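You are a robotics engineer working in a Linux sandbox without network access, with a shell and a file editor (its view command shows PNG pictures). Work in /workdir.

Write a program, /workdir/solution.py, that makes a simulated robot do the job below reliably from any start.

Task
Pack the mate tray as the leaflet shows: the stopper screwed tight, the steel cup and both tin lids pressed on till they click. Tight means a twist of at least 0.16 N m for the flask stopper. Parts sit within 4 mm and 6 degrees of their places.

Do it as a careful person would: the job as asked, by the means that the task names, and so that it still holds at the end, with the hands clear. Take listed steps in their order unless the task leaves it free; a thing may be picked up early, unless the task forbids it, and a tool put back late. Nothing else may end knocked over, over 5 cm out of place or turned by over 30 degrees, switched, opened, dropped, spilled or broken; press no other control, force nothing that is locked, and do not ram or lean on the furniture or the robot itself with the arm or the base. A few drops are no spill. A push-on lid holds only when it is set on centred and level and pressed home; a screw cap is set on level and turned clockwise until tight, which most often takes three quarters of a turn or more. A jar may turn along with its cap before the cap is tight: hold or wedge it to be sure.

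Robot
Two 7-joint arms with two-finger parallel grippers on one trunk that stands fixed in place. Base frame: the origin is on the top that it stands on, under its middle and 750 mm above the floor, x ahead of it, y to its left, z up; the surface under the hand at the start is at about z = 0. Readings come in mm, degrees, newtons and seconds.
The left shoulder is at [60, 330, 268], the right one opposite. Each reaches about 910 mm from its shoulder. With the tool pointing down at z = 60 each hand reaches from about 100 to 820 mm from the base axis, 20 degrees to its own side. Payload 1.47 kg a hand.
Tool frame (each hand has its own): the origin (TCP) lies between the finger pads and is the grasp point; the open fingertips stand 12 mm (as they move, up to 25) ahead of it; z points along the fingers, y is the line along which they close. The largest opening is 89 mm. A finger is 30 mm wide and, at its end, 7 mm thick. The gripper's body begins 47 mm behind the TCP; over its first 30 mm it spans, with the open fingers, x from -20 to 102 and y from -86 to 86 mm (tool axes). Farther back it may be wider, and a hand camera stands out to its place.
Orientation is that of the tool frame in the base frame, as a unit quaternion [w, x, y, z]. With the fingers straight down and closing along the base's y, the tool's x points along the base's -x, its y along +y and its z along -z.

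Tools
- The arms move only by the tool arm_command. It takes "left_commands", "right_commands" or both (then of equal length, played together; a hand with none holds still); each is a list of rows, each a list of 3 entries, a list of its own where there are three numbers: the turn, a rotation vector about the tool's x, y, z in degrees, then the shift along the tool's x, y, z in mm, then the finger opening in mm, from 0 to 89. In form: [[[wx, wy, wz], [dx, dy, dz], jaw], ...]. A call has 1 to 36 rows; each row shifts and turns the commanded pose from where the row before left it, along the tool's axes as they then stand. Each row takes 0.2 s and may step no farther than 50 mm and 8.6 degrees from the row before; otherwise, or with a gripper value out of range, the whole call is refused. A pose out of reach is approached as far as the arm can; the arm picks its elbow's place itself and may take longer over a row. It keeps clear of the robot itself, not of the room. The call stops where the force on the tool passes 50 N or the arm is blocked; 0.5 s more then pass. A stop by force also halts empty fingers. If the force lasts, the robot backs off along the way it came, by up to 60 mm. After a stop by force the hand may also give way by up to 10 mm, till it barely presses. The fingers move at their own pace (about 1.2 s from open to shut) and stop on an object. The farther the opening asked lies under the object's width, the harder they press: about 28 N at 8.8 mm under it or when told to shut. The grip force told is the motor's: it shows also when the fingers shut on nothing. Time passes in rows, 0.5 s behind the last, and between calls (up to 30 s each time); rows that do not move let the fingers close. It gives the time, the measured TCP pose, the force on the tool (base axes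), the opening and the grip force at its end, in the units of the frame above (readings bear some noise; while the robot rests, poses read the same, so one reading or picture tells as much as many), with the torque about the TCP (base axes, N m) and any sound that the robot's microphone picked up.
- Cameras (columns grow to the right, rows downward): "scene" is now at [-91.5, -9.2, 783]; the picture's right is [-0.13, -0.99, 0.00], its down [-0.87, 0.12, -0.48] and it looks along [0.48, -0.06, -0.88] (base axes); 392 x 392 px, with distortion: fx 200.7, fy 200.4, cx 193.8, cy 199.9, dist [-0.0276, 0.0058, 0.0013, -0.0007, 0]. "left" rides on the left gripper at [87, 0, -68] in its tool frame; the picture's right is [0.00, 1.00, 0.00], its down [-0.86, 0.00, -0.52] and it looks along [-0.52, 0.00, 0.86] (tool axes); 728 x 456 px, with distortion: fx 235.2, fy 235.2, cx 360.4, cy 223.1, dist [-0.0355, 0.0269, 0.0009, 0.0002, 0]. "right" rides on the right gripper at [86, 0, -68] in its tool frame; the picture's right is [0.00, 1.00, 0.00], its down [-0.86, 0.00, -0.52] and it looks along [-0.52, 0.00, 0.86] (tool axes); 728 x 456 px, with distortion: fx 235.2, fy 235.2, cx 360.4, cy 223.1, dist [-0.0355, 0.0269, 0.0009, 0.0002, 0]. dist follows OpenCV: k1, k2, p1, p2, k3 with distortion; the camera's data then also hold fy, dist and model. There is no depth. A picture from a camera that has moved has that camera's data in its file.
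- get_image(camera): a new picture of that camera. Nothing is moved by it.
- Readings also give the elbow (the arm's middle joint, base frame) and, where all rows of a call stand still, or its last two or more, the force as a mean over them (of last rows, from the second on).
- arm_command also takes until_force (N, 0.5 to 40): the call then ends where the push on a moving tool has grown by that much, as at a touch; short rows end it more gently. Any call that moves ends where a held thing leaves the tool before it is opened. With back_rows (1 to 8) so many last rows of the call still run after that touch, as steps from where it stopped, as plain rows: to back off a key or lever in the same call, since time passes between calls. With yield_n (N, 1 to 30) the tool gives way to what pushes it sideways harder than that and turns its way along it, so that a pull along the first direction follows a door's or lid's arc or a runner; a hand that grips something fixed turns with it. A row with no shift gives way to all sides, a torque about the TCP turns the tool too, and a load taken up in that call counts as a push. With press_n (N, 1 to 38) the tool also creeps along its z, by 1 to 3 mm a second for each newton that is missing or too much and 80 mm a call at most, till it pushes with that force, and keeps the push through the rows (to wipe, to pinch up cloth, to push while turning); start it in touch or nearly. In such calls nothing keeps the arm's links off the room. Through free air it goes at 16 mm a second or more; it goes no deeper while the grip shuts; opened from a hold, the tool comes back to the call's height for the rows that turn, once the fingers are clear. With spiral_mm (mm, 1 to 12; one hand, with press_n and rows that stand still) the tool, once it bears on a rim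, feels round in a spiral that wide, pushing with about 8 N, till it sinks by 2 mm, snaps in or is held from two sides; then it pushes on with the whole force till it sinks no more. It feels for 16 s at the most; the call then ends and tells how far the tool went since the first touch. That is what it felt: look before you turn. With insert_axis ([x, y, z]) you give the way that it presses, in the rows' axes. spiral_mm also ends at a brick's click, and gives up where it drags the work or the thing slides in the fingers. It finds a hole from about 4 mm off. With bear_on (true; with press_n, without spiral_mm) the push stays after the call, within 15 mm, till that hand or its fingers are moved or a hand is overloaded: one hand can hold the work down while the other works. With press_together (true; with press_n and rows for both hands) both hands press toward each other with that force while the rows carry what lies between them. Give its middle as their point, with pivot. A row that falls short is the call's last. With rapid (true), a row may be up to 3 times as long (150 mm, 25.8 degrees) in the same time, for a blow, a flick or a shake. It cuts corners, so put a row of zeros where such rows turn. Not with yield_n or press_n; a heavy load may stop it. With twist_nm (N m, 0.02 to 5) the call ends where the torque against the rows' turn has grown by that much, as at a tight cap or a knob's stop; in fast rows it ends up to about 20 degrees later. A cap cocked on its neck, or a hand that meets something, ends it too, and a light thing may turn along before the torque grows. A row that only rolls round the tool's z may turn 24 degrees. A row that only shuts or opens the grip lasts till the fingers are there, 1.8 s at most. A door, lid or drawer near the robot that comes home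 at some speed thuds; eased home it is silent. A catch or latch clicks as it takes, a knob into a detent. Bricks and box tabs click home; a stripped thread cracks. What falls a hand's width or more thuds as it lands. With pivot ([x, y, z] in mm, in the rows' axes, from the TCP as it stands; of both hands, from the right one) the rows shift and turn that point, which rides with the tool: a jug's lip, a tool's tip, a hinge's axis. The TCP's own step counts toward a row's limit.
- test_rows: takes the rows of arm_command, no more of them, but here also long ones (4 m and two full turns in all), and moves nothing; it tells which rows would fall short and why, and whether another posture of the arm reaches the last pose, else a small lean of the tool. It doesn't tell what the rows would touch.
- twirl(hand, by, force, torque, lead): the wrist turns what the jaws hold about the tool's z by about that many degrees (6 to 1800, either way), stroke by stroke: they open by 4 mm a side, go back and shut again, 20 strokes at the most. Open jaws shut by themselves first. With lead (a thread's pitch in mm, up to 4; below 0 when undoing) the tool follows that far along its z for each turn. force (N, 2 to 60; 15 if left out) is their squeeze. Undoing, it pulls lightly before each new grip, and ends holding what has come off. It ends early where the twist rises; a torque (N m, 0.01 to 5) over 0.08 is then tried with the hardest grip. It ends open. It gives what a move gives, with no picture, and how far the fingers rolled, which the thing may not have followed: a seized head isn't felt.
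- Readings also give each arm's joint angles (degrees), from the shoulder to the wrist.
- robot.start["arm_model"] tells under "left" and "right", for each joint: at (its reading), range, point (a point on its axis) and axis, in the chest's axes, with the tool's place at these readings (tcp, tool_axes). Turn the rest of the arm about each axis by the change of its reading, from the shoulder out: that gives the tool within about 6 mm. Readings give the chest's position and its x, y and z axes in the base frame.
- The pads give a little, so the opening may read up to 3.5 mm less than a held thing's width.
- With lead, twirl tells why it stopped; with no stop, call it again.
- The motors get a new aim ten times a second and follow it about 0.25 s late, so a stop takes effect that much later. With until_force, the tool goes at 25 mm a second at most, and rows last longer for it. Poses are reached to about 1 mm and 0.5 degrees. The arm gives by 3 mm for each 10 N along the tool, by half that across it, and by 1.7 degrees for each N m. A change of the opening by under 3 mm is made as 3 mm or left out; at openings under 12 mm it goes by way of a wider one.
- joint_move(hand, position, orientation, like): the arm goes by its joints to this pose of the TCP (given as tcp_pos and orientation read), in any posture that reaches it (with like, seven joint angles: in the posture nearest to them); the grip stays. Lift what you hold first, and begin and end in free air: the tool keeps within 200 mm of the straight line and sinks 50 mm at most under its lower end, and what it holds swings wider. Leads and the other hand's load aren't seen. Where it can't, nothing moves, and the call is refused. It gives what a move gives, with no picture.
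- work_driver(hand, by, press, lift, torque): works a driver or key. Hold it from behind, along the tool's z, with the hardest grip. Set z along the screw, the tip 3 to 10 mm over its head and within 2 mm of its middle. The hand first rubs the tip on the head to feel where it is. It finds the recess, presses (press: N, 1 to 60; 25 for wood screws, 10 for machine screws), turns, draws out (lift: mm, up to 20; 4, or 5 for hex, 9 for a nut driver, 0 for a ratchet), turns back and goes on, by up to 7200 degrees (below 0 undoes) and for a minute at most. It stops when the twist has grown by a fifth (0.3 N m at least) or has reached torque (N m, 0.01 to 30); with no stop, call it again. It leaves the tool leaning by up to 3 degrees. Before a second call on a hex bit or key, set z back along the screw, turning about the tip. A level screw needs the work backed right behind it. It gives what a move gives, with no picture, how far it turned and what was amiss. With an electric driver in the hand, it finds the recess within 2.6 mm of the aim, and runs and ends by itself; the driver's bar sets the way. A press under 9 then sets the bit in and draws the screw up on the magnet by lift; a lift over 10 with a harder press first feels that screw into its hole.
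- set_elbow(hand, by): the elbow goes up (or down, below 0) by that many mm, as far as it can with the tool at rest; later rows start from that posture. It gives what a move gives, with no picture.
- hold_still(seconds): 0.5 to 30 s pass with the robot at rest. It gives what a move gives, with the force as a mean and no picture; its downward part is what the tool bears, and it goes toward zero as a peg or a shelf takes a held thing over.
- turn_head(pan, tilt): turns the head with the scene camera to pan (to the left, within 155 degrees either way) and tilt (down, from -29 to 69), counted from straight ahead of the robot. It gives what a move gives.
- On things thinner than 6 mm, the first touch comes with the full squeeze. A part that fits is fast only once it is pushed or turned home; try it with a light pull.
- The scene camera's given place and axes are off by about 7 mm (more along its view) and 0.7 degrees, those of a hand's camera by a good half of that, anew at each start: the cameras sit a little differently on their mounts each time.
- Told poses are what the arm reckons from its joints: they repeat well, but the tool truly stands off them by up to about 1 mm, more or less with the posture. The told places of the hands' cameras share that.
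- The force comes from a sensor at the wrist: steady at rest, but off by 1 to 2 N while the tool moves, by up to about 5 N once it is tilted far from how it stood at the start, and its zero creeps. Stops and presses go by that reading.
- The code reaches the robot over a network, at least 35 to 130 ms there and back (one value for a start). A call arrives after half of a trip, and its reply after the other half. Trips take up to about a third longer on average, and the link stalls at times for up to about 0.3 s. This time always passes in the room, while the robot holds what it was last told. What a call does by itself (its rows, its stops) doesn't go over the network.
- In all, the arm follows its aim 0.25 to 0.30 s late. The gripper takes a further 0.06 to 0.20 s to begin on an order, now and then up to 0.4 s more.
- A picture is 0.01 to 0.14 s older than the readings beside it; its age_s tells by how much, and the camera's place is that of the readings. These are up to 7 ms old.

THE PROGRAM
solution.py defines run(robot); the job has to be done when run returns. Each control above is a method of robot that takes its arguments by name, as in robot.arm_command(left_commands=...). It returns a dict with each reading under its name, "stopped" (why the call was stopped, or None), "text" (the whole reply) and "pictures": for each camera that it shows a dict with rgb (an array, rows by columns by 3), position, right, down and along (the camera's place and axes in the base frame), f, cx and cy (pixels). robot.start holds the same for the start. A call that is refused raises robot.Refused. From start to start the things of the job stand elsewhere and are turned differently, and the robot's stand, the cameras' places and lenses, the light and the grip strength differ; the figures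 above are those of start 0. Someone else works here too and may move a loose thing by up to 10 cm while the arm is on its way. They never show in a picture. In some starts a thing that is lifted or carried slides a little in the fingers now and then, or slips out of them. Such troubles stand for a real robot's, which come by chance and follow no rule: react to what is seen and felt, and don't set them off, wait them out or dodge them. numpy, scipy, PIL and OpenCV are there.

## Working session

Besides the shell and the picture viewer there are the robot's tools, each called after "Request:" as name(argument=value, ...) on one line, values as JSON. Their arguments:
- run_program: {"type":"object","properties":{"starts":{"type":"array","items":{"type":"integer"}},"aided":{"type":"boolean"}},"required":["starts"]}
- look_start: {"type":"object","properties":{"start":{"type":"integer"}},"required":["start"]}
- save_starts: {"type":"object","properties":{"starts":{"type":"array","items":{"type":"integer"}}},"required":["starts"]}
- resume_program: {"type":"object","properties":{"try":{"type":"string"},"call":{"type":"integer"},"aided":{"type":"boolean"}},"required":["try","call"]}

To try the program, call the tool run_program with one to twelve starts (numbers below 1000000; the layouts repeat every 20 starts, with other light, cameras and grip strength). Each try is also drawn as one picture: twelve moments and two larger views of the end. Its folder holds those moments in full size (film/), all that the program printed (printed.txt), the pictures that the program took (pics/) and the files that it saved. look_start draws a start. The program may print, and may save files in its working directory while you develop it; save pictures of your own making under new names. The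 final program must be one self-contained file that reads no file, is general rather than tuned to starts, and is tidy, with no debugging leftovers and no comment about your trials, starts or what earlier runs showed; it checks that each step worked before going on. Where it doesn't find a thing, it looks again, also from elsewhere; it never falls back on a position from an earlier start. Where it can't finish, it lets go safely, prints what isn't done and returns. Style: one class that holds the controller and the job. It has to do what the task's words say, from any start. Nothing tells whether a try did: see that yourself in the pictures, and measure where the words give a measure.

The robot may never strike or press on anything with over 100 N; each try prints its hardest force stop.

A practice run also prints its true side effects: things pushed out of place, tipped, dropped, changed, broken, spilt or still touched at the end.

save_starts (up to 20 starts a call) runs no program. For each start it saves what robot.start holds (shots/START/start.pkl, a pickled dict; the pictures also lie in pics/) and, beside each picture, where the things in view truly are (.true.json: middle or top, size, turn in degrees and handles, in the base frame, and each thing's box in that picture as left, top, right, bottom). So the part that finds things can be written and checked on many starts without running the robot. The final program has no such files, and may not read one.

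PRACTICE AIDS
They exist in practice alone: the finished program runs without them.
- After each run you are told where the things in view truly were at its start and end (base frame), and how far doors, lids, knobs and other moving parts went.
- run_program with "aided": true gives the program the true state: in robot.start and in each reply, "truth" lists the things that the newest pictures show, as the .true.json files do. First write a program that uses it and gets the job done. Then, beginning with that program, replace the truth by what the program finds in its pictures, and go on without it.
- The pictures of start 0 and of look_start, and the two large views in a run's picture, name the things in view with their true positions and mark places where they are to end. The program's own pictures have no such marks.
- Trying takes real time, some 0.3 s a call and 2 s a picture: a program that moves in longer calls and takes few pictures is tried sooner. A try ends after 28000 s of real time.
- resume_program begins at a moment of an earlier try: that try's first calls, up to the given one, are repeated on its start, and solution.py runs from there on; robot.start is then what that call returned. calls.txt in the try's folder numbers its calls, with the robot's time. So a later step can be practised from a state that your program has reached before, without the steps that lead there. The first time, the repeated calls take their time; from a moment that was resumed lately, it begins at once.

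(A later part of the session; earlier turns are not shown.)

```bash
cd /workdir && sed -n 1,330p src/6_robot.py
```

```text
# ---------------------------------------------------------------- the controller

OPEN, SHUT = 89, 0
CRUISE = 200      # whatever travels stays above this height
PARKED = 125      # an idle arm is turned outward by this much
HOVER = 60        # a hand looks and lifts this far over its grip
ATTEMPTS = 6      # tries for each part
STANDOFF = 90     # hands that meet in the air close in from this far
PUSH = 50         # a part that lies too close to something is pushed this far
SPARE = 6         # what a plan leaves over at the arm's limits
OUTLOOKS = (420, 180), (360, 110), (360, -110)    # distance and turn of the hands for pictures of the whole table
STILL = [0, 0, 0], [0, 0, 0]

# Where a part is tried next, if it doesn't go in at its measured place.
OFFSETS = [(0, 0)] + [pose(rz=turn)[:2, 0] * reach
                      for reach, first in ((1.2, 0), (2.3, 30)) for turn in range(first, 360, 60)]
SLOT_OFFSETS = (0, 0), (-1.2, 0), (1.2, 0), (0, 0.9), (0, -0.9), (-2.4, 0), (2.4, 0)


class Refusal(RuntimeError):
    """The robot didn't accept a call."""


class MateTrayPacker:
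    """Finds the parts and packs them one by one, checking each step.

    A step that goes wrong raises RuntimeError; it is then tried again after a new look.
    """

    def __init__(self, robot):
        self.robot, self.now = robot, dict(robot.start)
        self.arms = {hand: arm_of(robot.start, hand) for hand in OTHER}
        self.mounts = {hand: pose() for hand in OTHER}
        self.aims = {hand: self.tool(hand) for hand in OTHER}
        self.jaws = {hand: OPEN for hand in OTHER}
        self.places = {"mast": pose(), **{f"{hand} base": pose(*self.arms[hand].base) for hand in OTHER}}
        self.seats = {name: (host, seat) for name, (host, seat, _) in HOLDERS.items()}
        self.tables = {}
        self.calibrated = False
        self.held = None
        self.packed = []
        self.attempt = None
        self.failures = []
        self.efforts = {}
        self.clicked = False

    # ------------------------------------------------------------ moving

    def call(self, control, **arguments):
        try:
            self.now = getattr(self.robot, control)(**arguments)
        except self.robot.Refused as refusal:
            raise Refusal(f"{control} was refused: {refusal}") from None
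        self.clicked |= "snap" in str(self.now.get("heard"))
        return self.now["stopped"]

    def tool(self, hand):
        w, x, y, z = self.now[f"{hand}_orientation"]
        return pose_from(self.now[f"{hand}_tcp_pos"], Rotation.from_quat([x, y, z, w]).as_matrix().T)

    def angles(self, hand):
        return np.array(self.now[f"{hand}_joint angles"])

    def play(self, hand, rows, **options):
        """Runs rows with one hand, and tells why they were stopped, if they were."""
        for first in range(0, len(rows), 36):
            if self.call("arm_command", **{f"{hand}_commands": rows[first:first + 36]}, **options):
                break
        for turn, shift, _ in rows:
            self.aims[hand] = self.aims[hand] @ pose(*shift, *turn)
        if self.now["stopped"] or "yield_n" in options:
            self.aims[hand] = self.tool(hand)
        return self.now["stopped"]

    def head_for(self, hand, goal, step, turn_step=8.0, **options):
        return self.play(hand, rows_between(self.aims[hand], goal, self.jaws[hand], step, turn_step), **options)

    def move(self, hand, goal, step=35.0, turn_step=8.0, **options):
        """Goes straight to a pose through free air."""
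        stopped = self.head_for(hand, goal, step, turn_step, **options)
        if stopped or np.linalg.norm(self.tool(hand)[:3, 3] - goal[:3, 3]) > 6:
            self.aims[hand] = self.tool(hand)
            raise RuntimeError(f"the {hand} hand fell short: {stopped}")

    def creep(self, hand, goal):
        """Goes among the things, slowly enough to stop at a touch."""
        self.move(hand, goal, 5.0, 3.0, until_force=5)

    def settle(self, hand, goal):
        """Goes to a pose nearby as exactly as the arm can."""
        self.swing(hand, goal, self.angles(hand))

    def set_jaws(self, hand, opening):
        self.jaws[hand] = opening
        self.play(hand, [[*STILL, opening]])

    def swing(self, hand, goal, angles):
        x, y, z, w = Rotation.from_matrix(goal[:3, :3]).as_quat()
        if self.call("joint_move", hand=hand, position=goal[:3, 3].tolist(),
                     orientation=[w, x, y, z], like=angles.tolist()):
            self.aims[hand] = self.tool(hand)
            raise RuntimeError(f"the {hand} arm was stopped: {self.now['stopped']}")
        self.aims[hand] = goal

    def load(self, hand):
        return self.held if self.held and self.held.hand == hand else None

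    def aloft(self, hand, tool, load):
        """The pose over this one, drawn in as far as reach demands, that passes over all parts."""
        arm, lowest = self.arms[hand], tool[2, 3] - 25
        if load:
            lowest = min(lowest, apply(tool @ load.pose, SHAPES[load.name].skin)[:, 2].min())
        above = raised(tool, max(CRUISE - lowest, 0))
        inward = pose(*pose(rz=bearing_of(arm, tool))[:3, 0] * -20)
        for _ in range(6):
            if self.elbow_room(hand, above) < 45 or (gap_between(pose(*arm.base), above) > 560
                                                     and angles_for(arm, raised(above, 12)) is None):
                above = inward @ above
        return above

    def room(self, tool, opening, load=None, ignore=None):
        """How far a hand and its load stay from the things."""
        things = [(SHAPES[name], place) for name, place in self.places.items() if name != ignore]
        room = room_around(gripper_shape(round(opening)), tool, things)
        return room_around(SHAPES[load.name], tool @ load.pose, things, room) if load else room

    def elbow_room(self, hand, tool, opening=60):
        """How far a hand stays from the other arm, while that one is parked."""
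        other, arm = OTHER[hand], self.arms[OTHER[hand]]
        things = [(SHAPES[f"{other} {part}"], pose(*arm.base, rz=turn))
                  for part, turn in (("arm", -PARKED * arm.side), ("base", 0))]
        return room_around(gripper_shape(round(opening)), tool, things, 45.0)

    def stance(self, hand, tool, spare=0):
        """The joint angles for a pose if the arm's links are free there, or None."""
        arm = self.arms[hand]
        angles = angles_for(arm, tool, spare / 2)
        if angles is None:
            return None
        links = links_of(arm, angles)
        wrist = links[12:][links[12:, 2] < 430]
        if len(wrist) and np.linalg.norm(wrist[:, :2] - arm.base[:2], axis=1).min() < 137 + spare:
            return None
        for name in ("mast", "wall", "leaflet"):
            if name in self.places and distance_to(
                    SHAPES[name].solids, apply(inverse(self.places[name]), links)).min() < 58 + spare:
                return None
        return angles

    def legs(self, hand, start, goal):
        """Poses with joint angles for a swing between two postures, or None if something is in its way."""
        arm, load = self.arms[hand], self.load(hand)
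        change = np.abs(goal - start)
        tools = [posture(arm, angles)[0]
                 for angles in np.linspace(start, goal, int(max(change[:6].max() / 4, change[6] / 15)) + 3)]
        rooms = [min(self.room(tool, self.jaws[hand], load), self.elbow_room(hand, tool) - 20) for tool in tools]
        if min(rooms) < min(20, rooms[0] - 1, rooms[-1] - 1):
            return None
        tilted = load and lean_of(tools[-1] @ DOWN) > 8 > max(lean_of(tools[end] @ load.pose) for end in (0, -1))
        count = int(max(change[0] / 100, change[6] / 60 if tilted else 0)) + 1
        legs = []
        for angles in np.linspace(start, goal, count + 1)[1:]:
            tool = posture(arm, angles)[0]
            if tilted:
                tool = upright(tool @ load.pose, tool[:3, 3]) @ inverse(load.pose)
            legs.append((tool, angles))
        return legs

    def travel(self, hand, goal):
        """Rises, swings over the things and comes straight down to a pose."""
        self.park(OTHER[hand])
        self.rise(hand)
        self.swing_to(hand, self.aloft(hand, goal, self.load(hand)))
        if self.tool(hand)[2, 3] > goal[2, 3] + 3:
            self.move(hand, goal)

    def rise(self, hand):
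        above = self.aloft(hand, self.tool(hand), self.load(hand))
        if above[2, 3] > self.tool(hand)[2, 3] + 5:
            self.move(hand, above)

    def detours(self, hand, tool):
        """Postures near a pose that lead away from the wall, the mast and the other arm."""
        arm, postures = self.arms[hand], []
        bearing, radius = bearing_of(arm, tool), gap_between(pose(*arm.base), tool)
        for turn, distance in ((0, 360), (-15, np.clip(radius, 330, 600)), (-15, 400)):
            detour = around(arm, bearing + turn * np.sign(bearing), distance, max(tool[2, 3], 320))
            detour[:3, :3] = pose(rz=turn * np.sign(bearing))[:3, :3] @ tool[:3, :3]
            postures.append(angles_for(arm, detour))
        return [angles for angles in postures if angles is not None]

    def routes(self, hand, goal):
        """The free ways to a pose, the straight one first; each is a list of poses with joint angles."""
        start, end = self.angles(hand), angles_for(self.arms[hand], goal)
        leaving, coming = self.detours(hand, self.tool(hand)), self.detours(hand, goal)
        routes = [[], *([via] for via in coming + leaving), *([a, b] for a in leaving for b in coming)]
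        for route in routes if end is not None else ():
            legs = [self.legs(hand, *pair) for pair in zip([start, *route], [*route, end])]
            if None not in legs:
                yield sum(legs, [])[:-1] + [(goal, end)]

    def swing_to(self, hand, goal):
        """Swings to a pose, by a detour if need be."""
        for route in self.routes(hand, goal):
            try:
                for tool, angles in route:
                    self.swing(hand, tool, angles)
                return
            except Refusal:
                continue
        raise RuntimeError(f"the {hand} hand has no free way")

    def park(self, hand):
        arm = self.arms[hand]
        rest = around(arm, -PARKED * arm.side, 440, 335)
        if gap_between(self.tool(hand), rest) > 20:
            self.rise(hand)
            self.swing_to(hand, rest)

    # ------------------------------------------------------------ looking

    def look(self, hand):
        self.call("hold_still", seconds=0.5)
        picture = self.robot.get_image(camera=hand)["pictures"][hand]
        gripper = gripper_shape(max(round(self.now[f"{hand}_opening"]), 11))
        view = view_of(picture, hand, [(gripper.solids[:-1], self.tool(hand))])
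        view.camera = view.told @ self.mounts[hand]
        return view

    def scene(self):
        """Where all things are, the held part included."""
        if self.held:
            return {**self.places, self.held.name: self.tool(self.held.hand) @ self.held.pose}
        return dict(self.places)

    def with_contents(self, name, place):
        """The places of a thing and of all that sits in it."""
        places = {name: place}
        for part, (host, seat) in self.seats.items():
            if host == name:
                places.update(self.with_contents(part, place @ seat))
        return places

    def put(self, name, place):
        self.places.update(self.with_contents(name, place))
        if name == "leaflet":
            self.places["wall"] = pose(place[0, 3] + 97, rz=-90)

    def measure(self, views, name, span=4.0):
        """Measures a thing near its known place; tells how much of it is in sight, and what share is confirmed."""
        places, start = self.scene(), self.places[name]
        standing = lean_of(start) < 1
        pivot = start if standing else pose(*apply(start, SHAPES[name].middle))
        turn = 0.0 if standing and (name == "straw" or not SHAPES[name].repeat) else 3.0
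        end_on = standing and "divider" in name and all(
            abs(apply(inverse(start), view.camera[:3, 3])[1]) < 35 for view in views)
        spans = (0 if end_on else span, span, 0, 0, 0, turn)
        places[name] = best_shift(views, name, places, pivot, lattice(spans, (0.8, 0.8, 1, 1, 1, 1.5)))
        seen, share = fit_edges(views, places, {name: (pivot, (3, 3, 0.7, 0.25, 0.25, turn) if name == "tray" else spans)})[name]
        if name == "tray":
            places[name] = at_height(upright(places[name], apply(places[name], (0, 0, SHAPES[name].high[2]))), 0)
        return places[name], seen, share

    def confirm(self, views, name, span=4.0):
        place, seen, share = self.measure(views, name, span)
        if share < 0.35:
            raise RuntimeError(f"the {name} isn't where it was expected")
        if seen > 40:
            self.put(name, place)

    def measure_held(self, view):
        """Measures how the held part sits in the fingers, where it may slide down or tip; tells whether that worked."""
        name, tool, places = self.held.name, self.tool(self.held.hand), self.scene()
        pads = tool @ pose(z=finger_reach(self.held.width) - 8)
        pivot = upright(pads @ DOWN, pads[:3, 3])
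        slide = 0 if "divider" in name else 10  # a divider is seen end on, and shows only its side shift
        spans = (0, 1, slide, 0, 12 if SHAPES[name].high[2] > 50 else 0, 0)
        places[name] = best_shift([view], name, places, pivot, lattice(spans, (1, 0.5, 1, 1, 1, 1)))
        leeway = np.where(spans, (1, 0.7, 1, 1, 1, 1), (0.1, 0, 0, 0.3, 0.1, 0.1))
        _, share = fit_edges([view], places, {name: (pivot, leeway)})[name]
        if share > 0.3:
            self.held.pose = inverse(tool) @ places[name]
        return share > 0.3

    # ------------------------------------------------------------ finding

    def views_of(self, hand, place):
        """Close pictures of a place from three sides."""
        arm, views = self.arms[hand], []
        bearing, radius = bearing_of(arm, place), gap_between(pose(*arm.base), place)
        for turn in (180, 60, -60):
            for height, inward in ((225, 0), (225, 60), (290, 0), (290, 80), (300, 160)):
                tool = around(arm, bearing, max(radius - inward, 250 + inward), height, turn)
                if (self.stance(hand, tool, SPARE) is not None and self.room(tool, OPEN, self.load(hand)) > 25
                        and self.elbow_room(hand, tool, OPEN) > 40):
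                    self.travel(hand, tool)
                    views.append(self.look(hand))
                    break
        return views

    def overview(self, radius, turn):
        """Pictures of the whole table."""
        views = []
        for hand, arm in self.arms.items():
            self.set_jaws(hand, OPEN)
            for bearing in (-55, -15, 25, 60):
                self.travel(hand, around(arm, bearing * arm.side, radius, 335, turn))
                views.append(self.look(hand))
            self.tables.setdefault(hand, table_colour(views[-4:]))
        return views

    def spots_of(self, name, fallen):
        """The coloured spots of a thing and of what stands out of it."""
        spots = {colour: points for colour, points in SHAPES[name].spots.items() if colour != "table" or not fallen}
        for part, place in list(self.with_contents(name, pose()).items())[1:]:
            colour, points = next(iter(SHAPES[part].spots.items()))
            points = np.c_[apply(place, points[:, :3]), points[:, 3:] @ place[:3, :3].T]
            points = points[points[:, 2] > SHAPES[name].high[2] + 2]
            if len(points):
                spots.setdefault(colour, points)
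        return spots

    def sightings(self, views, name, area, fallen):
        """The places where the pictures may show a thing, each with its scores for colours and edges."""
        spots, scene, own = self.spots_of(name, fallen), self.scene(), self.with_contents(name, pose())
        others = {other: place for other, place in scene.items() if other not in own}
        known = {other: place for other, place in others.items() if other == "leaflet" or fallen and other in STEPS
                 or not SHAPES[other].spots or next(iter(spots)) in SHAPES[other].spots}
```

```bash
cd /workdir && sed -n 331,610p src/6_robot.py
```

```text
        middle, turns = SHAPES[name].middle, [pose()]
        if name == "tray" or fallen and len(spots) == 1:  # its colours don't tell which way round it is
            turns.append(pose(rz=180) if name == "tray" else pose(*2 * middle, rx=180))
        poses, scores = search(views, self.tables, name, spots, area, known, height_map(others) if fallen else None)
        for found, colours in zip(poses, scores):
            if not (self.calibrated and SHAPES[name].edges):
                yield Record(place=found, colours=colours, edges=1.0)
            elif colours > max(0.75 * scores.max(), 0.4):
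                for turn in turns:
                    places = {**scene, **self.with_contents(name, found @ turn)}
                    edges = refine(views, name, places, fallen)
                    if fallen:
                        edges *= resting(name, places[name], others) * (1 if lean_of(places[name]) < 35 else 0.9)
                    yield Record(place=places[name], colours=colours, edges=edges)

    def likeliest(self, views, name, area, fallen):
        """The best sighting of a thing, or None."""
        if name in HOLDERS:
            host, seat, _ = HOLDERS[name]
            places = {**self.scene(), name: self.places[host] @ seat}
            edges = refine(views, name, places, False)
            found = [Record(place=places[name], colours=edges, edges=edges)]
        else:
            found = list(self.sightings(views, name, area, False))
        if fallen and not any(each.edges > 0.7 for each in found):
            found += [each for each in self.sightings(views, name, area, True)
                      if name in HOLDERS or lean_of(each.place) > 10 or each.place[2, 3] > 6]
        return max((each for each in found if each.colours > 0.43), key=lambda each: each.colours * each.edges,
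                   default=None)

    def find(self, views, name, area=WHOLE_TABLE, astray=False):
        """Searches the pictures for a thing; tells whether they show it.

        A thing that has gone astray may have fallen over, and gets a close look where it seems to be.
        """
        best = self.likeliest(views, name, area, astray and name in STEPS)
        if astray and best and (best.edges < 0.45 or lean_of(best.place) > 3):
            spot = best.place @ pose(*SHAPES[name].middle)
            views += self.views_of(self.held.hand if self.held else "left" if spot[1, 3] > 0 else "right", spot)
            best = self.likeliest(views, name, area_around(spot, 120), name in STEPS)
        if best is None or best.edges < 0.3:
            return False
        self.put(name, best.place)
        return True

    def seek(self, views, names, needed, astray=False):
        """Finds the things, looking from elsewhere while the pictures don't show all that are needed."""
        for outlook in (None, *OUTLOOKS[::-1]):
            if outlook:
                views += self.overview(*outlook)
            names = [name for name in names if not self.find(views, name, astray=astray) and name in needed]
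            if not names:
                return
        raise RuntimeError(f"the {names[0]} is nowhere to be seen")

    def calibrate(self, views):
        """Fits the cameras' seats on the hands and the things' places to each other."""
        loose = {name: (place, (3, 3, 0, 0, 0, 2 if SHAPES[name].repeat and name != "straw" else 0))
                 for name, place in self.places.items() if SHAPES[name].edges}
        self.calibrated = True
        return fit_edges(views, self.places, loose, (6, 5, 4, 3, 2, 1.5, 1.5), self.mounts)

    def survey(self):
        """Finds all things on the table, first by their colours, then by their edges."""
        for hand in OTHER:
            self.move(hand, at_height(self.tool(hand), 335))
        views = self.overview(*OUTLOOKS[0])
        self.seek(views, LOOSE, set(LOOSE) - {"carton"})
        for hand in reversed(self.arms):
            views += self.views_of(hand, self.places["tray"])
        self.calibrate(views)
        self.seek(views, [name for name in LOOSE if SHAPES[name].edges
                          and not self.find(views, name, area_around(self.places[name], 15))], LOOSE)
        return self.calibrate(views)

    def look_again(self, hand, name, spot):
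        """Looks around the spot of a mishap, and searches for all that isn't where it was; tells what is missing."""
        views, missing = self.views_of(hand, spot), []
        things = [*(each for each in LOOSE if SHAPES[each].edges), name]
        for thing in sorted(dict.fromkeys(things), key=lambda each: each in self.places):
            if thing in self.packed or thing == name and (self.held or name == "stopper" and self.is_in_place(name)):
                continue
            if thing in self.places:
                place, seen, share = self.measure(views, thing)
                if share > 0.4 and seen > 30:
                    self.put(thing, place)
                if share > 0.4 or gap_between(self.places[thing], spot) > 200 or seen < 60 and thing != name:
                    continue
            self.seats.pop(thing, None)
            if not self.find(views, thing, area_around(spot, 230), astray=True):
                missing.append(thing)
        return views, missing

    # ------------------------------------------------------------ planning

    def effort(self, load, tool, opening):
        """What it costs to bring a hand down to a pose to take or leave a load; infinite if that can't be done."""
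        key = load.hand, opening, (np.round(tool, 2) + 0.0).tobytes()
        if key not in self.efforts:
            self.efforts[key] = self.effort_anew(load, tool, opening)
        return self.efforts[key]

    def effort_anew(self, load, tool, opening):
        hand, hover = load.hand, raised(tool, HOVER)
        if abs(tool[2, 1]) > 0.14 or apply(tool, gripper_shape(round(opening)).skin)[:, 2].min() < 0:
            return np.inf
        angles = self.stance(hand, tool, SPARE)
        if angles is None or self.stance(hand, hover, SPARE) is None:
            return np.inf
        room, elbow_room = self.room(tool, opening, None, load.name), self.elbow_room(hand, tool, opening)
        above = self.aloft(hand, hover, load)
        if room <= 2 or self.stance(hand, above) is None:
            return np.inf
        for share in (0, 0.3, 0.6, 1):
            between = hover + share * (above - hover)
            room = min(room, self.room(between, opening, None, load.name))
            elbow_room = min(elbow_room, self.elbow_room(hand, between, opening))
            if room <= 2 or elbow_room < 8 or (gap_between(hover, between) > 1
                                               and self.room(between, opening, load, load.name) < 6):
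                return np.inf
        radius = gap_between(pose(*self.arms[hand].base), tool)
        failures = sum(hand == other and np.abs(tool - failed)[:3, :3].max() < 0.4 and gap_between(tool, failed) < 40
                       for other, failed in self.failures)
        return (5 * failures + 20 / room + (45 - elbow_room) ** 2 / 50 + max(abs(angles[6]) - 110, 0) / 25
                + max(abs(radius - 420) - 150, 0) / 50)

    def best_goal(self, load, goals):
        """The cheapest of the goals for a part in a hand, with its cost."""
        costs = []
        for goal in goals:
            tool = goal @ inverse(load.pose)
            blind = (self.places["tray"] - tool)[:3, 3] @ tool[:3, 0]
            costs.append(self.effort(load, tool, load.width + 9) + max(blind, -30) / 25)
        return goals[np.argmin(costs)], min(costs)

    def best_transfer(self, name, source, goals, tilts):
        """The cheapest hand, grip and goal for carrying a part from the source to one of the goals, or None."""
        model, best = SHAPES[name], Record(cost=np.inf)
        jaw = model.jaw + 10 * (lean_of(source) > 12 and "divider" in name)
        source = righted(name, source)
        for tilt in tilts:
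            for hand in OTHER:
                for grip in grips_of(name, tilt):
                    plan = Record(name=name, hand=hand, pose=inverse(grip), width=model.width, jaw=jaw)
                    plan.cost = self.effort(plan, source @ grip, jaw) + abs(tilt) / 6
                    if plan.cost < best.cost:
                        plan.goal, cost = self.best_goal(plan, goals)
                        plan.cost += cost + abs(wrap(yaw_of(plan.goal) - yaw_of(source))) / 200
                        best = min(best, plan, key=lambda each: each.cost)
            if best.cost < abs(tilt) / 6 + 4:
                break
        return best if best.cost < np.inf else None

    def homes(self, name, exact):
        """A part's place in the tray, turned as the leaflet draws it or in any way that fits."""
        host, place, _ = STEPS[name]
        turn = SHAPES[name].repeat if exact or "divider" in name else 0
        return [self.places[host] @ place @ pose(rz=angle) for angle in range(0, 360, turn or 15)]

    def plan_packing(self, name, source):
        """A way to pack a part; if that is easy enough, turned just as the leaflet draws it."""
        tilts = (0, -15, 15, -25, 25) if STEPS[name][0] == "tray" else (0,)
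        plan = self.best_transfer(name, source, self.homes(name, True), tilts)
        if SHAPES[name].repeat and (plan is None or plan.cost > 12):
            plan = self.best_transfer(name, source, self.homes(name, False), tilts)
        return plan

    def free_spots(self, name):
        """The best spots on the table for setting a part down."""
        points = np.array([(x, y, 10.0) for x in range(180, 481, 25) for y in range(-275, 276, 25)])
        room = np.min([distance_to(SHAPES[other].solids, apply(inverse(place), points))
                       for other, place in self.places.items() if other != name], axis=0)
        merit = np.minimum(room, 95) - np.linalg.norm(points[:, :2] - (320, 0), axis=1) / 15
        return [pose(*points[index, :2]) for index in np.argsort(-merit)[:12] if room[index] > 45]

    def plan_relay(self, name):
        """A way to stand a part on a free spot from which it can be packed, or None."""
        for spot in self.free_spots(name) if name not in HOLDERS else ():
            if self.plan_packing(name, spot):
                goals = [spot @ pose(rz=turn) for turn in range(0, 360, 15)]
                plan = self.best_transfer(name, self.places[name], goals, (0, -15, 15, -25, 25, -35, 35))
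                if plan:
                    return plan
        return None

    def meeting_for(self, giving, taking):
        """A part's pose in the air at which one hand can give it to the other, with its cost."""
        grips = {each.hand: inverse(each.pose) for each in (giving, taking)}
        room = min(room_around(gripper_shape(round(giving.jaw)), grips[giving.hand] @ pose(z=-back),
                               [(gripper_shape(taking.jaw), grips[taking.hand])]) for back in (0, 20))
        for roll in (0, -30, 30, -60, 60, -90, 90, -120, 120, -150, 150, 180) if room > 2 else ():
            place = meeting(self.arms[giving.hand].side, *grips.values(), roll)
            tools = [(hand, place @ grip @ pose(z=-back)) for hand, grip in grips.items() for back in (0, STANDOFF)]
            if all(tool[2, 2] < 0.1 and self.stance(hand, tool, 20) is not None for hand, tool in tools):
                return place, 20 / room
        return None, np.inf

    def pinchings(self, name, source):
        """The ways to pick up a part that has fallen over, the cheapest first."""
        plans = []
        for pinch, width in pinches_of(name, source):
            for hand in OTHER:
                plan = Record(name=name, hand=hand, pose=inverse(pinch), width=width, jaw=width + 16)
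                plan.cost = self.effort(plan, source @ pinch, plan.jaw) + lean_of(source @ pinch @ DOWN) / 10
                plans.append(plan)
        return sorted((plan for plan in plans if plan.cost < np.inf), key=lambda plan: plan.cost)

    def plan_handover(self, name):
        """A way for one hand to pick up a part that has fallen over and for the other to take it, or None."""
        model, best = SHAPES[name], Record(cost=np.inf)
        for giving in self.pinchings(name, self.places[name]):
            for grip in grips_of(name, 0) if giving.cost < best.cost - 2 else ():
                square = np.abs(giving.pose[1, :3] @ grip[:3, :2]).max() > 0.99 or "divider" in name
                taking = Record(name=name, hand=OTHER[giving.hand], pose=inverse(grip),
                                width=model.width, jaw=model.jaw)
                place, cost = self.meeting_for(giving, taking) if square else (None, np.inf)
                if place is not None:
                    cost += giving.cost + min(self.best_goal(taking, self.homes(name, False))[1], 30)
                    if cost < best.cost:
                        best = Record(cost=cost, giving=giving, taking=taking, place=place)
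        return best if best.cost < np.inf else None

    def room_for(self, name, place):
        """How far a part at this pose stays from the other things."""
        return room_around(SHAPES[name], place,
                           [(SHAPES[other], where) for other, where in self.places.items() if other != name])

    def plan_removal(self, name):
        """A way to lay a fallen part on a free spot, where it can be gripped anywhere, or None."""
        model, source = SHAPES[name], self.places[name]
        for plan in self.pinchings(name, source)[:8]:
            lowest = min(apply(source, model.skin)[:, 2].min(),
                         apply(source @ inverse(plan.pose), gripper_shape(round(plan.width)).skin)[:, 2].min())
            lying = pose(*-apply(source, model.middle)[:2], 0.5 - lowest) @ source
            goals = [spot @ pose(rz=turn) @ lying for spot in self.free_spots(name) for turn in range(0, 360, 45)]
            goals = sorted(goals, key=lambda goal: -self.room_for(name, goal))[:24]
            if goals and self.room_for(name, goals[-1]) > 5:
                plan.goal, cost = self.best_goal(plan, goals)
                if cost < np.inf:
                    return plan
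        return None

    def strokes(self, name, way):
        """The first and last tool poses with which shut fingers can push a part along the x of a frame."""
        model, source = SHAPES[name], self.places[name]
        skin, tip = apply(inverse(way) @ source, model.skin), finger_reach(SHUT)
        for aside in (0, -8, 8):
            height, room = 1.5, -np.inf
            while room < 1 and height < skin[:, 2].max() - 2:
                path = [way @ pose(skin[:, 0].min() - 25 + along, aside, height + tip) @ DOWN
                        for along in np.linspace(0, PUSH + 10, 5)]
                room = min(self.room(tool, SHUT, None, name) for tool in path)
                height += max(1.2 - room, 0.5)
            if room >= 1 and room_around(gripper_shape(SHUT), path[2], [(model, source)]) < -1.5:
                yield path[0], path[-1]
                yield path[0] @ pose(rz=180), path[-1] @ pose(rz=180)

    def plan_push(self, name):
        """A way to push a fallen part to where the fingers fit around it, or None."""
        source, plans = self.places[name], []
        x, y, _ = source[:3, 0 if "divider" in name else 2]
        for turn in (0, 180, 90, 270):
            way = pose(*apply(source, SHAPES[name].middle)[:2], rz=np.degrees(np.arctan2(y, x)) + turn)
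            halfway, goal = (pose(*way[:3, 0] * PUSH * share) @ source for share in (0.5, 1))
            room = min(self.room_for(name, halfway), self.room_for(name, goal))
            if room > min(self.room_for(name, source), 0) - 1.5 and self.pinchings(name, goal):
                for first, last in self.strokes(name, way):
                    for hand in OTHER:
                        plan = Record(name=name, hand=hand, pose=inverse(first) @ source, first=first, last=last)
                        plan.cost = self.effort(plan, first, SHUT) + (self.stance(hand, last) is None) * 1e3
                        plans.append(plan)
        return min((plan for plan in plans if plan.cost < 1e3), key=lambda plan: plan.cost, default=None)
```

```bash
cd /workdir && cat src/7_job.py
```

```text
    # ------------------------------------------------------------ handling

    def feel_down(self, hand, stages, force, **options):
        """Goes down by stages of (depth, mm a row) till the push has grown by that force."""
        down, rows = self.tool(hand)[:3, :3].T @ (0, 0, -1), []
        for depth, step in stages:
            count = int(np.ceil(depth / step))
            rows += [[[0, 0, 0], (down * depth / max(count, 1)).tolist(), self.jaws[hand]]] * count
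        return self.play(hand, rows, until_force=force, **options)

    def lean(self, hand, force):
        """Bears down harder by that force, without being pushed aside; tells the force reached."""
        give = give_of(self.arms[hand], self.angles(hand))
        self.head_for(hand, pose(*-force * give) @ self.aims[hand], 4.0)
        return self.now[f"{hand}_ft_force"][2]

    def holds(self, hand, width):
        self.set_jaws(hand, SHUT)
        return abs(self.now[f"{hand}_opening"] - width) < 3

    def reach_for(self, name, hand, grip, opening):
        """Closes in on a thing, looking at it on the way."""
        def over(height):
            return raised(righted(name, self.places[name]) @ grip, height)

        self.attempt = hand, over(0)
        self.travel(hand, self.aloft(hand, over(HOVER + 10), None))
        self.jaws[hand] = opening
        self.confirm([self.look(hand)], name)
        self.creep(hand, over(HOVER))
        self.confirm([self.look(hand)], name)
        self.settle(hand, over(HOVER))
        self.creep(hand, over(0))
        self.confirm([self.look(hand)], name)

    def take(self, plan):
        """Grips a part as planned and lifts it."""
        name, hand, grip = plan.name, plan.hand, inverse(plan.pose)
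        if "divider" in name:
            self.attempt = hand, self.places[name] @ grip
            self.confirm(self.views_of(hand, self.places[name]), name, 8.0)
        self.reach_for(name, hand, grip, plan.jaw)
        if not self.holds(hand, plan.width):
            raise RuntimeError(f"the fingers didn't get the {name}")
        self.seats.pop(name, None)
        source = righted(name, self.places.pop(name))
        x, _, z = (inverse(self.tool(hand)) @ source - plan.pose)[:3, 3]
        self.held = Record(name=name, hand=hand, pose=pose(x, 0, z) @ plan.pose, width=plan.width,
                           rest=source if lean_of(plan.pose @ DOWN) > 55 else None, seat=None, tried=False)
        self.move(hand, raised(self.aims[hand], HOVER), 12)

    def hand_over(self, plan):
        """Passes the held part to the other hand."""
        name, giver, taker = self.held.name, self.held.hand, plan.taking.hand
        giving, taking = plan.place @ inverse(self.held.pose), plan.place @ inverse(plan.taking.pose)
        self.held.tried = True
        self.travel(giver, giving)
        self.set_jaws(taker, plan.taking.jaw)
        self.swing_to(taker, taking @ pose(z=-STANDOFF))
        try:
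            self.creep(taker, taking)
            if not self.holds(taker, plan.taking.width):
                raise RuntimeError(f"the {taker} hand didn't get the {name}")
        except RuntimeError:
            self.set_jaws(taker, plan.taking.jaw)
            self.move(taker, taking @ pose(z=-STANDOFF), 15)
            raise
        self.set_jaws(giver, plan.giving.jaw)
        self.held = Record(name=name, hand=taker, pose=plan.taking.pose, width=plan.taking.width,
                           rest=None, seat=None, tried=False)
        self.attempt = taker, taking
        self.move(giver, giving @ pose(z=-STANDOFF), 15)

    def push(self, plan):
        """Pushes a fallen part along with shut fingers."""
        hand = plan.hand
        self.attempt = hand, plan.first
        self.travel(hand, raised(plan.first, HOVER))
        self.set_jaws(hand, SHUT)
        self.creep(hand, plan.first)
        self.head_for(hand, plan.last, 4.0, until_force=6)
        self.move(hand, raised(self.aims[hand], HOVER), 15)
        self.set_jaws(hand, OPEN)

    def leave(self, host, seat):
        """Notes that the held part now sits in a host."""
        self.seats[self.held.name] = host, seat
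        self.places[self.held.name], self.held = self.places[host] @ seat, None

    def withdraw(self, hand, opening):
        self.set_jaws(hand, opening)
        self.move(hand, raised(self.aims[hand], HOVER), 15)

    def set_down(self, place):
        """Sets the held part on the table."""
        name, hand = self.held.name, self.held.hand
        self.attempt = hand, place @ inverse(self.held.pose)
        self.travel(hand, self.aloft(hand, raised(place @ inverse(self.held.pose), 30), self.held))
        self.measure_held(self.look(hand))
        self.creep(hand, raised(place @ inverse(self.held.pose), 30))
        self.feel_down(hand, [(40, 1.5)], 4)
        opening = min(self.held.width + 22, OPEN)
        self.places[name], self.held = place, None
        self.withdraw(hand, opening)

    def sink(self, home, depth):
        """Feels the held part down toward the tool's home pose; tells whether it got there."""
        name, hand = self.held.name, self.held.hand

        def height():
            return self.tool(hand)[2, 3] - home[2, 3]

        if "divider" in name and self.feel_down(hand, [(min(14, height() - 4), 1.2)], 5, yield_n=1):
            return False
        for leaning in (False, True):
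            if leaning and "divider" in name and height() > 30:
                break
            if leaning:
                self.lean(hand, 8)
                self.lean(hand, -8)
            slow = np.clip(height() - depth + 8, 0, max(height() - 4, 0))
            self.feel_down(hand, [(slow, 1.2), (height() - 4 - slow, 4), (16, 1.5)], 3)
            if height() < SEATED.get(name, min(12, depth / 2)):
                return True
        return False

    def insert(self, host, seat, depth):
        """Lines the held part up over its seat in the host, and feels it in."""
        name, hand = self.held.name, self.held.hand

        def over(height):
            return raised(self.places[host] @ seat @ inverse(self.held.pose), height)

        def line_up():
            view = self.look(hand)
            if not self.measure_held(view):
                raise RuntimeError(f"the {name} doesn't sit in the fingers as it should")
            self.confirm([view], host)
            if self.stance(hand, over(0)) is None or self.room(over(0), self.held.width + 9) < 0:
                self.held.tried = True
                raise RuntimeError(f"the {name} can't be put in as it is held")

        self.attempt, self.clicked = (hand, over(0)), False
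        self.travel(hand, self.aloft(hand, over(depth + 25), self.held))
        line_up()
        self.creep(hand, over(depth + 12))
        for x, y in SLOT_OFFSETS if "divider" in name else OFFSETS:
            line_up()
            self.settle(hand, pose(*over(0)[:3, :2] @ (x, y)) @ over(depth + 7))
            if self.sink(over(0), depth):
                break
            self.move(hand, at_height(self.aims[hand], over(depth + 12)[2, 3]), 10)
        else:
            self.held.tried = True
            raise RuntimeError(f"the {name} doesn't go into the {host}")
        if name not in SEATED or name == "cup":
            self.lean(hand, 9)
            self.lean(hand, -9)

    def put_back(self):
        """Puts the held part into its holder if it has one, or else on a free spot."""
        load, self.efforts = self.held, {}
        turns = [pose(rz=turn) for turn in range(0, 360, 15)]
        if load.name in HOLDERS and load.rest is None:
            host, seat, depth = HOLDERS[load.name]
            goal, cost = self.best_goal(load, [self.places[host] @ seat @ turn
                                               for turn in turns[::12 if "divider" in load.name else 1]])
            if cost < np.inf:
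                seat = inverse(self.places[host]) @ goal
                self.insert(host, seat, depth)
                self.leave(host, seat)
                return self.withdraw(load.hand, SHAPES[load.name].jaw)
        if load.rest is not None:
            return self.set_down(load.rest)
        for spot in self.free_spots(load.name):
            goal, cost = self.best_goal(load, [spot @ turn for turn in turns])
            if cost < np.inf:
                return self.set_down(goal)
        raise RuntimeError(f"there is no room to set the {load.name} down")

    def touch_top(self, hand, name):
        """Sets the shut fingertips on a packed part; tells how far it stands over its place."""
        top = self.places[name][:3, 3] + (0, 0, SHAPES[name].high[2] + finger_reach(SHUT))
        self.set_jaws(hand, SHUT)
        self.settle(hand, pose_from(top + (0, 0, 14), self.tool(hand)[:3, :3].T))
        self.feel_down(hand, [(22, 1.5)], 3)
        return self.tool(hand)[2, 3] - top[2]

    def press_on(self, hand, name):
        """Presses on a lid or the cup, harder and harder, till it clicks."""
        self.touch_top(hand, name)
        rest, force = self.aims[hand], 0.0
        for _ in range(8):
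            force = self.lean(hand, min(10, 47 - force))
            if self.clicked or force > 45.5:
                break
        self.head_for(hand, rest, 5.0)
        self.move(hand, raised(rest, 30), 15)
        if not self.clicked:
            raise RuntimeError(f"the {name} didn't click")

    def free_turn(self, hand, hold):
        """The first and last angle of the longest stroke that the hand has room for about a pose."""
        limits = []
        for direction in (-10, 10):
            limit, wrist = 0, angles_for(self.arms[hand], hold)[6]
            while abs(limit) < 170:
                tool = hold @ pose(rz=limit + direction)
                angles = self.stance(hand, tool)
                if (angles is None or abs(angles[6] - wrist) > 30 or self.elbow_room(hand, tool) < 20
                        or self.room(tool, 50, None, "stopper") < 3):
                    break
                limit, wrist = limit + direction, angles[6]
            limits.append(limit)
        return max(limits[0], limits[1] - 170), limits[1]

    def twist(self, hand, angle, force, turn_step, torque):
        """Turns the stopper while pressing the flask down, so that the flask can't turn along.

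        Tells whether the torque was reached.
        """
        self.lean(hand, force)
        torque -= min(self.now[f"{hand}_ft_torque"][2], 0.05)
        goal = self.aims[hand] @ pose(z=angle * 3 / 360, rz=angle)
        stopped = self.head_for(hand, goal, 5.0, turn_step, twist_nm=torque)
        if not stopped:
            self.lean(hand, -force)
        return "torque" in str(stopped)

    def regrip(self, hand, tool):
        self.set_jaws(hand, SHAPES["stopper"].width + 10)
        self.move(hand, tool, turn_step=24)
        self.settle(hand, tool)
        if not self.holds(hand, SHAPES["stopper"].width):
            raise RuntimeError("the fingers lost the stopper")

    def screw(self, hand):
        """Runs the stopper down its thread by strokes, then tightens it."""
        hold = at_height(self.tool(hand), self.places["flask"][2, 3] + 183)
        first, last = self.free_turn(hand, hold)
        seated = last > 20 and self.twist(hand, last, 22, 10, 0.15)
        for _ in range(1300 // max(last - first, 40)):
            self.regrip(hand, hold @ pose(rz=first))
            if seated:
                break
            seated = self.twist(hand, last - first, 22, 10, 0.15)
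        for force in (28, 38):
            if self.twist(hand, min(last - first, 60), force, 2.5, 0.33):
                return
            self.regrip(hand, hold @ pose(rz=first))
        raise RuntimeError("the stopper didn't get tight")

    # ------------------------------------------------------------ the job

    def is_in_place(self, name):
        return name in self.seats and self.seats[name][0] == STEPS[name][0]

    def pick_up_fallen(self, name):
        """Gets a fallen part upright into a hand, or else moves it to where that can be done."""
        if plan := self.plan_handover(name):
            self.take(plan.giving)
            self.hand_over(plan)
            self.efforts = {}
            goal, cost = self.best_goal(self.held, self.homes(name, True))
            if cost > 12:
                goal, cost = self.best_goal(self.held, self.homes(name, False))
            return goal if cost < np.inf else self.put_back()
        if plan := self.plan_removal(name):
            self.take(plan)
            self.set_down(plan.goal)
        elif plan := self.plan_push(name):
            self.push(plan)
        else:
            raise RuntimeError(f"neither hand can get hold of the {name}")
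        del self.places[name]
        self.take_stock(plan.hand, name, self.tool(plan.hand))
        return None

    def fetch(self, name):
        """Takes a part with a grip that can pack it; if need be, it is first moved or stood up."""
        for _ in range(4):
            self.efforts = {}
            plan, goal = self.plan_packing(name, self.places[name]), None
            relay = self.plan_relay(name) if plan is None or plan.cost > 12 else None
            if relay and (plan is None or relay.cost < plan.cost - 4):
                self.take(relay)
                self.set_down(relay.goal)
            elif plan:
                self.take(plan)
                goal = plan.goal
            else:
                goal = self.pick_up_fallen(name)
            if goal is not None:
                self.held.seat = inverse(self.places[STEPS[name][0]]) @ goal
                return
        raise RuntimeError(f"neither hand can fetch the {name}")

    def stow(self, name):
        """Puts the held part into its place, fastens it and checks it."""
        (host, _, depth), hand, seat = STEPS[name], self.held.hand, self.held.seat
        self.insert(host, seat, depth)
        self.leave(host, seat)
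        if name == "stopper":
            return self.tighten(hand)
        self.withdraw(hand, SHAPES[name].width + 9)
        self.confirm([self.look(hand)], name)
        if host != "tray":
            self.press_on(hand, name)

    def tighten(self, hand):
        """Screws down the stopper, on which the hand's fingers lie, and checks it."""
        self.screw(hand)
        self.withdraw(hand, SHAPES["stopper"].width + 9)
        if self.touch_top(hand, "stopper") > 3:
            raise RuntimeError("the stopper isn't down on its seat")

    def finish(self, name):
        """Carries a part's step on from where it stands."""
        if not self.is_in_place(name) or STEPS[name][0] != "tray" and name != "stopper" and not self.clicked:
            if not self.held:
                self.fetch(name)
            self.stow(name)
        elif name == "stopper":
            self.efforts = {}
            plan = self.best_transfer(name, self.places[name], [self.places[name]], (0,))
            if plan is None:
                raise RuntimeError("neither hand can reach the stopper")
            self.reach_for("flask", plan.hand, self.seats[name][1] @ inverse(plan.pose), plan.jaw)
            self.regrip(plan.hand, self.aims[plan.hand])
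            self.tighten(plan.hand)

    def get_clear(self):
        """Lifts the working hand after a mishap; tells where that happened."""
        hand, spot = self.attempt
        self.settle(hand, self.tool(hand))
        if not self.held:
            self.set_jaws(hand, min(self.now[f"{hand}_opening"] + 9, OPEN))
        elif not self.holds(hand, self.held.width):
            spot, self.held = self.scene()[self.held.name], None
            self.set_jaws(hand, 30)
        self.rise(hand)
        return hand, spot

    def take_stock(self, hand, name, spot):
        """Looks where things are now; a held part is put back if it is in the way of that, or of no use as it is held."""
        views, missing = self.look_again(hand, name, spot)
        needed = {name, STEPS[name][0]}.intersection(missing)
        if self.held and (needed or self.held.tried or self.held.seat is None):
            self.put_back()
        elif self.held:
            self.held.tried = True
        self.seek(views, missing, needed, astray=True)

    def recover(self, name):
        self.failures.append(self.attempt)
        hand, spot = self.get_clear()
        self.take_stock(hand, name, spot)

    def pack(self, name):
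        """Does one step of the leaflet; tells whether it worked."""
        for attempt in range(ATTEMPTS):
            try:
                if attempt:
                    self.recover(name)
                self.finish(name)
                self.packed.append(name)
                return True
            except RuntimeError as trouble:
                self.report(trouble)
        return False

    def report(self, trouble):
        print(f"Trouble: {trouble}.")

    def clear_away(self):
        """Sets down what is held, and takes both hands away."""
        try:
            if len(self.packed) < len(STEPS) and self.attempt:
                self.get_clear()
            if self.held:
                self.put_back()
            for hand in OTHER:
                self.park(hand)
        except RuntimeError as trouble:
            self.report(trouble)

    def run(self):
        try:
            self.survey()
            for name in STEPS:
                if not self.pack(name):
                    break
        except RuntimeError as trouble:
            self.report(trouble)
        self.clear_away()
        left = [name for name in STEPS if name not in self.packed]
        print(f"Not packed: {', '.join(left)}." if left else "The tray is packed.")


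def run(robot):
    MateTrayPacker(robot).run()
```

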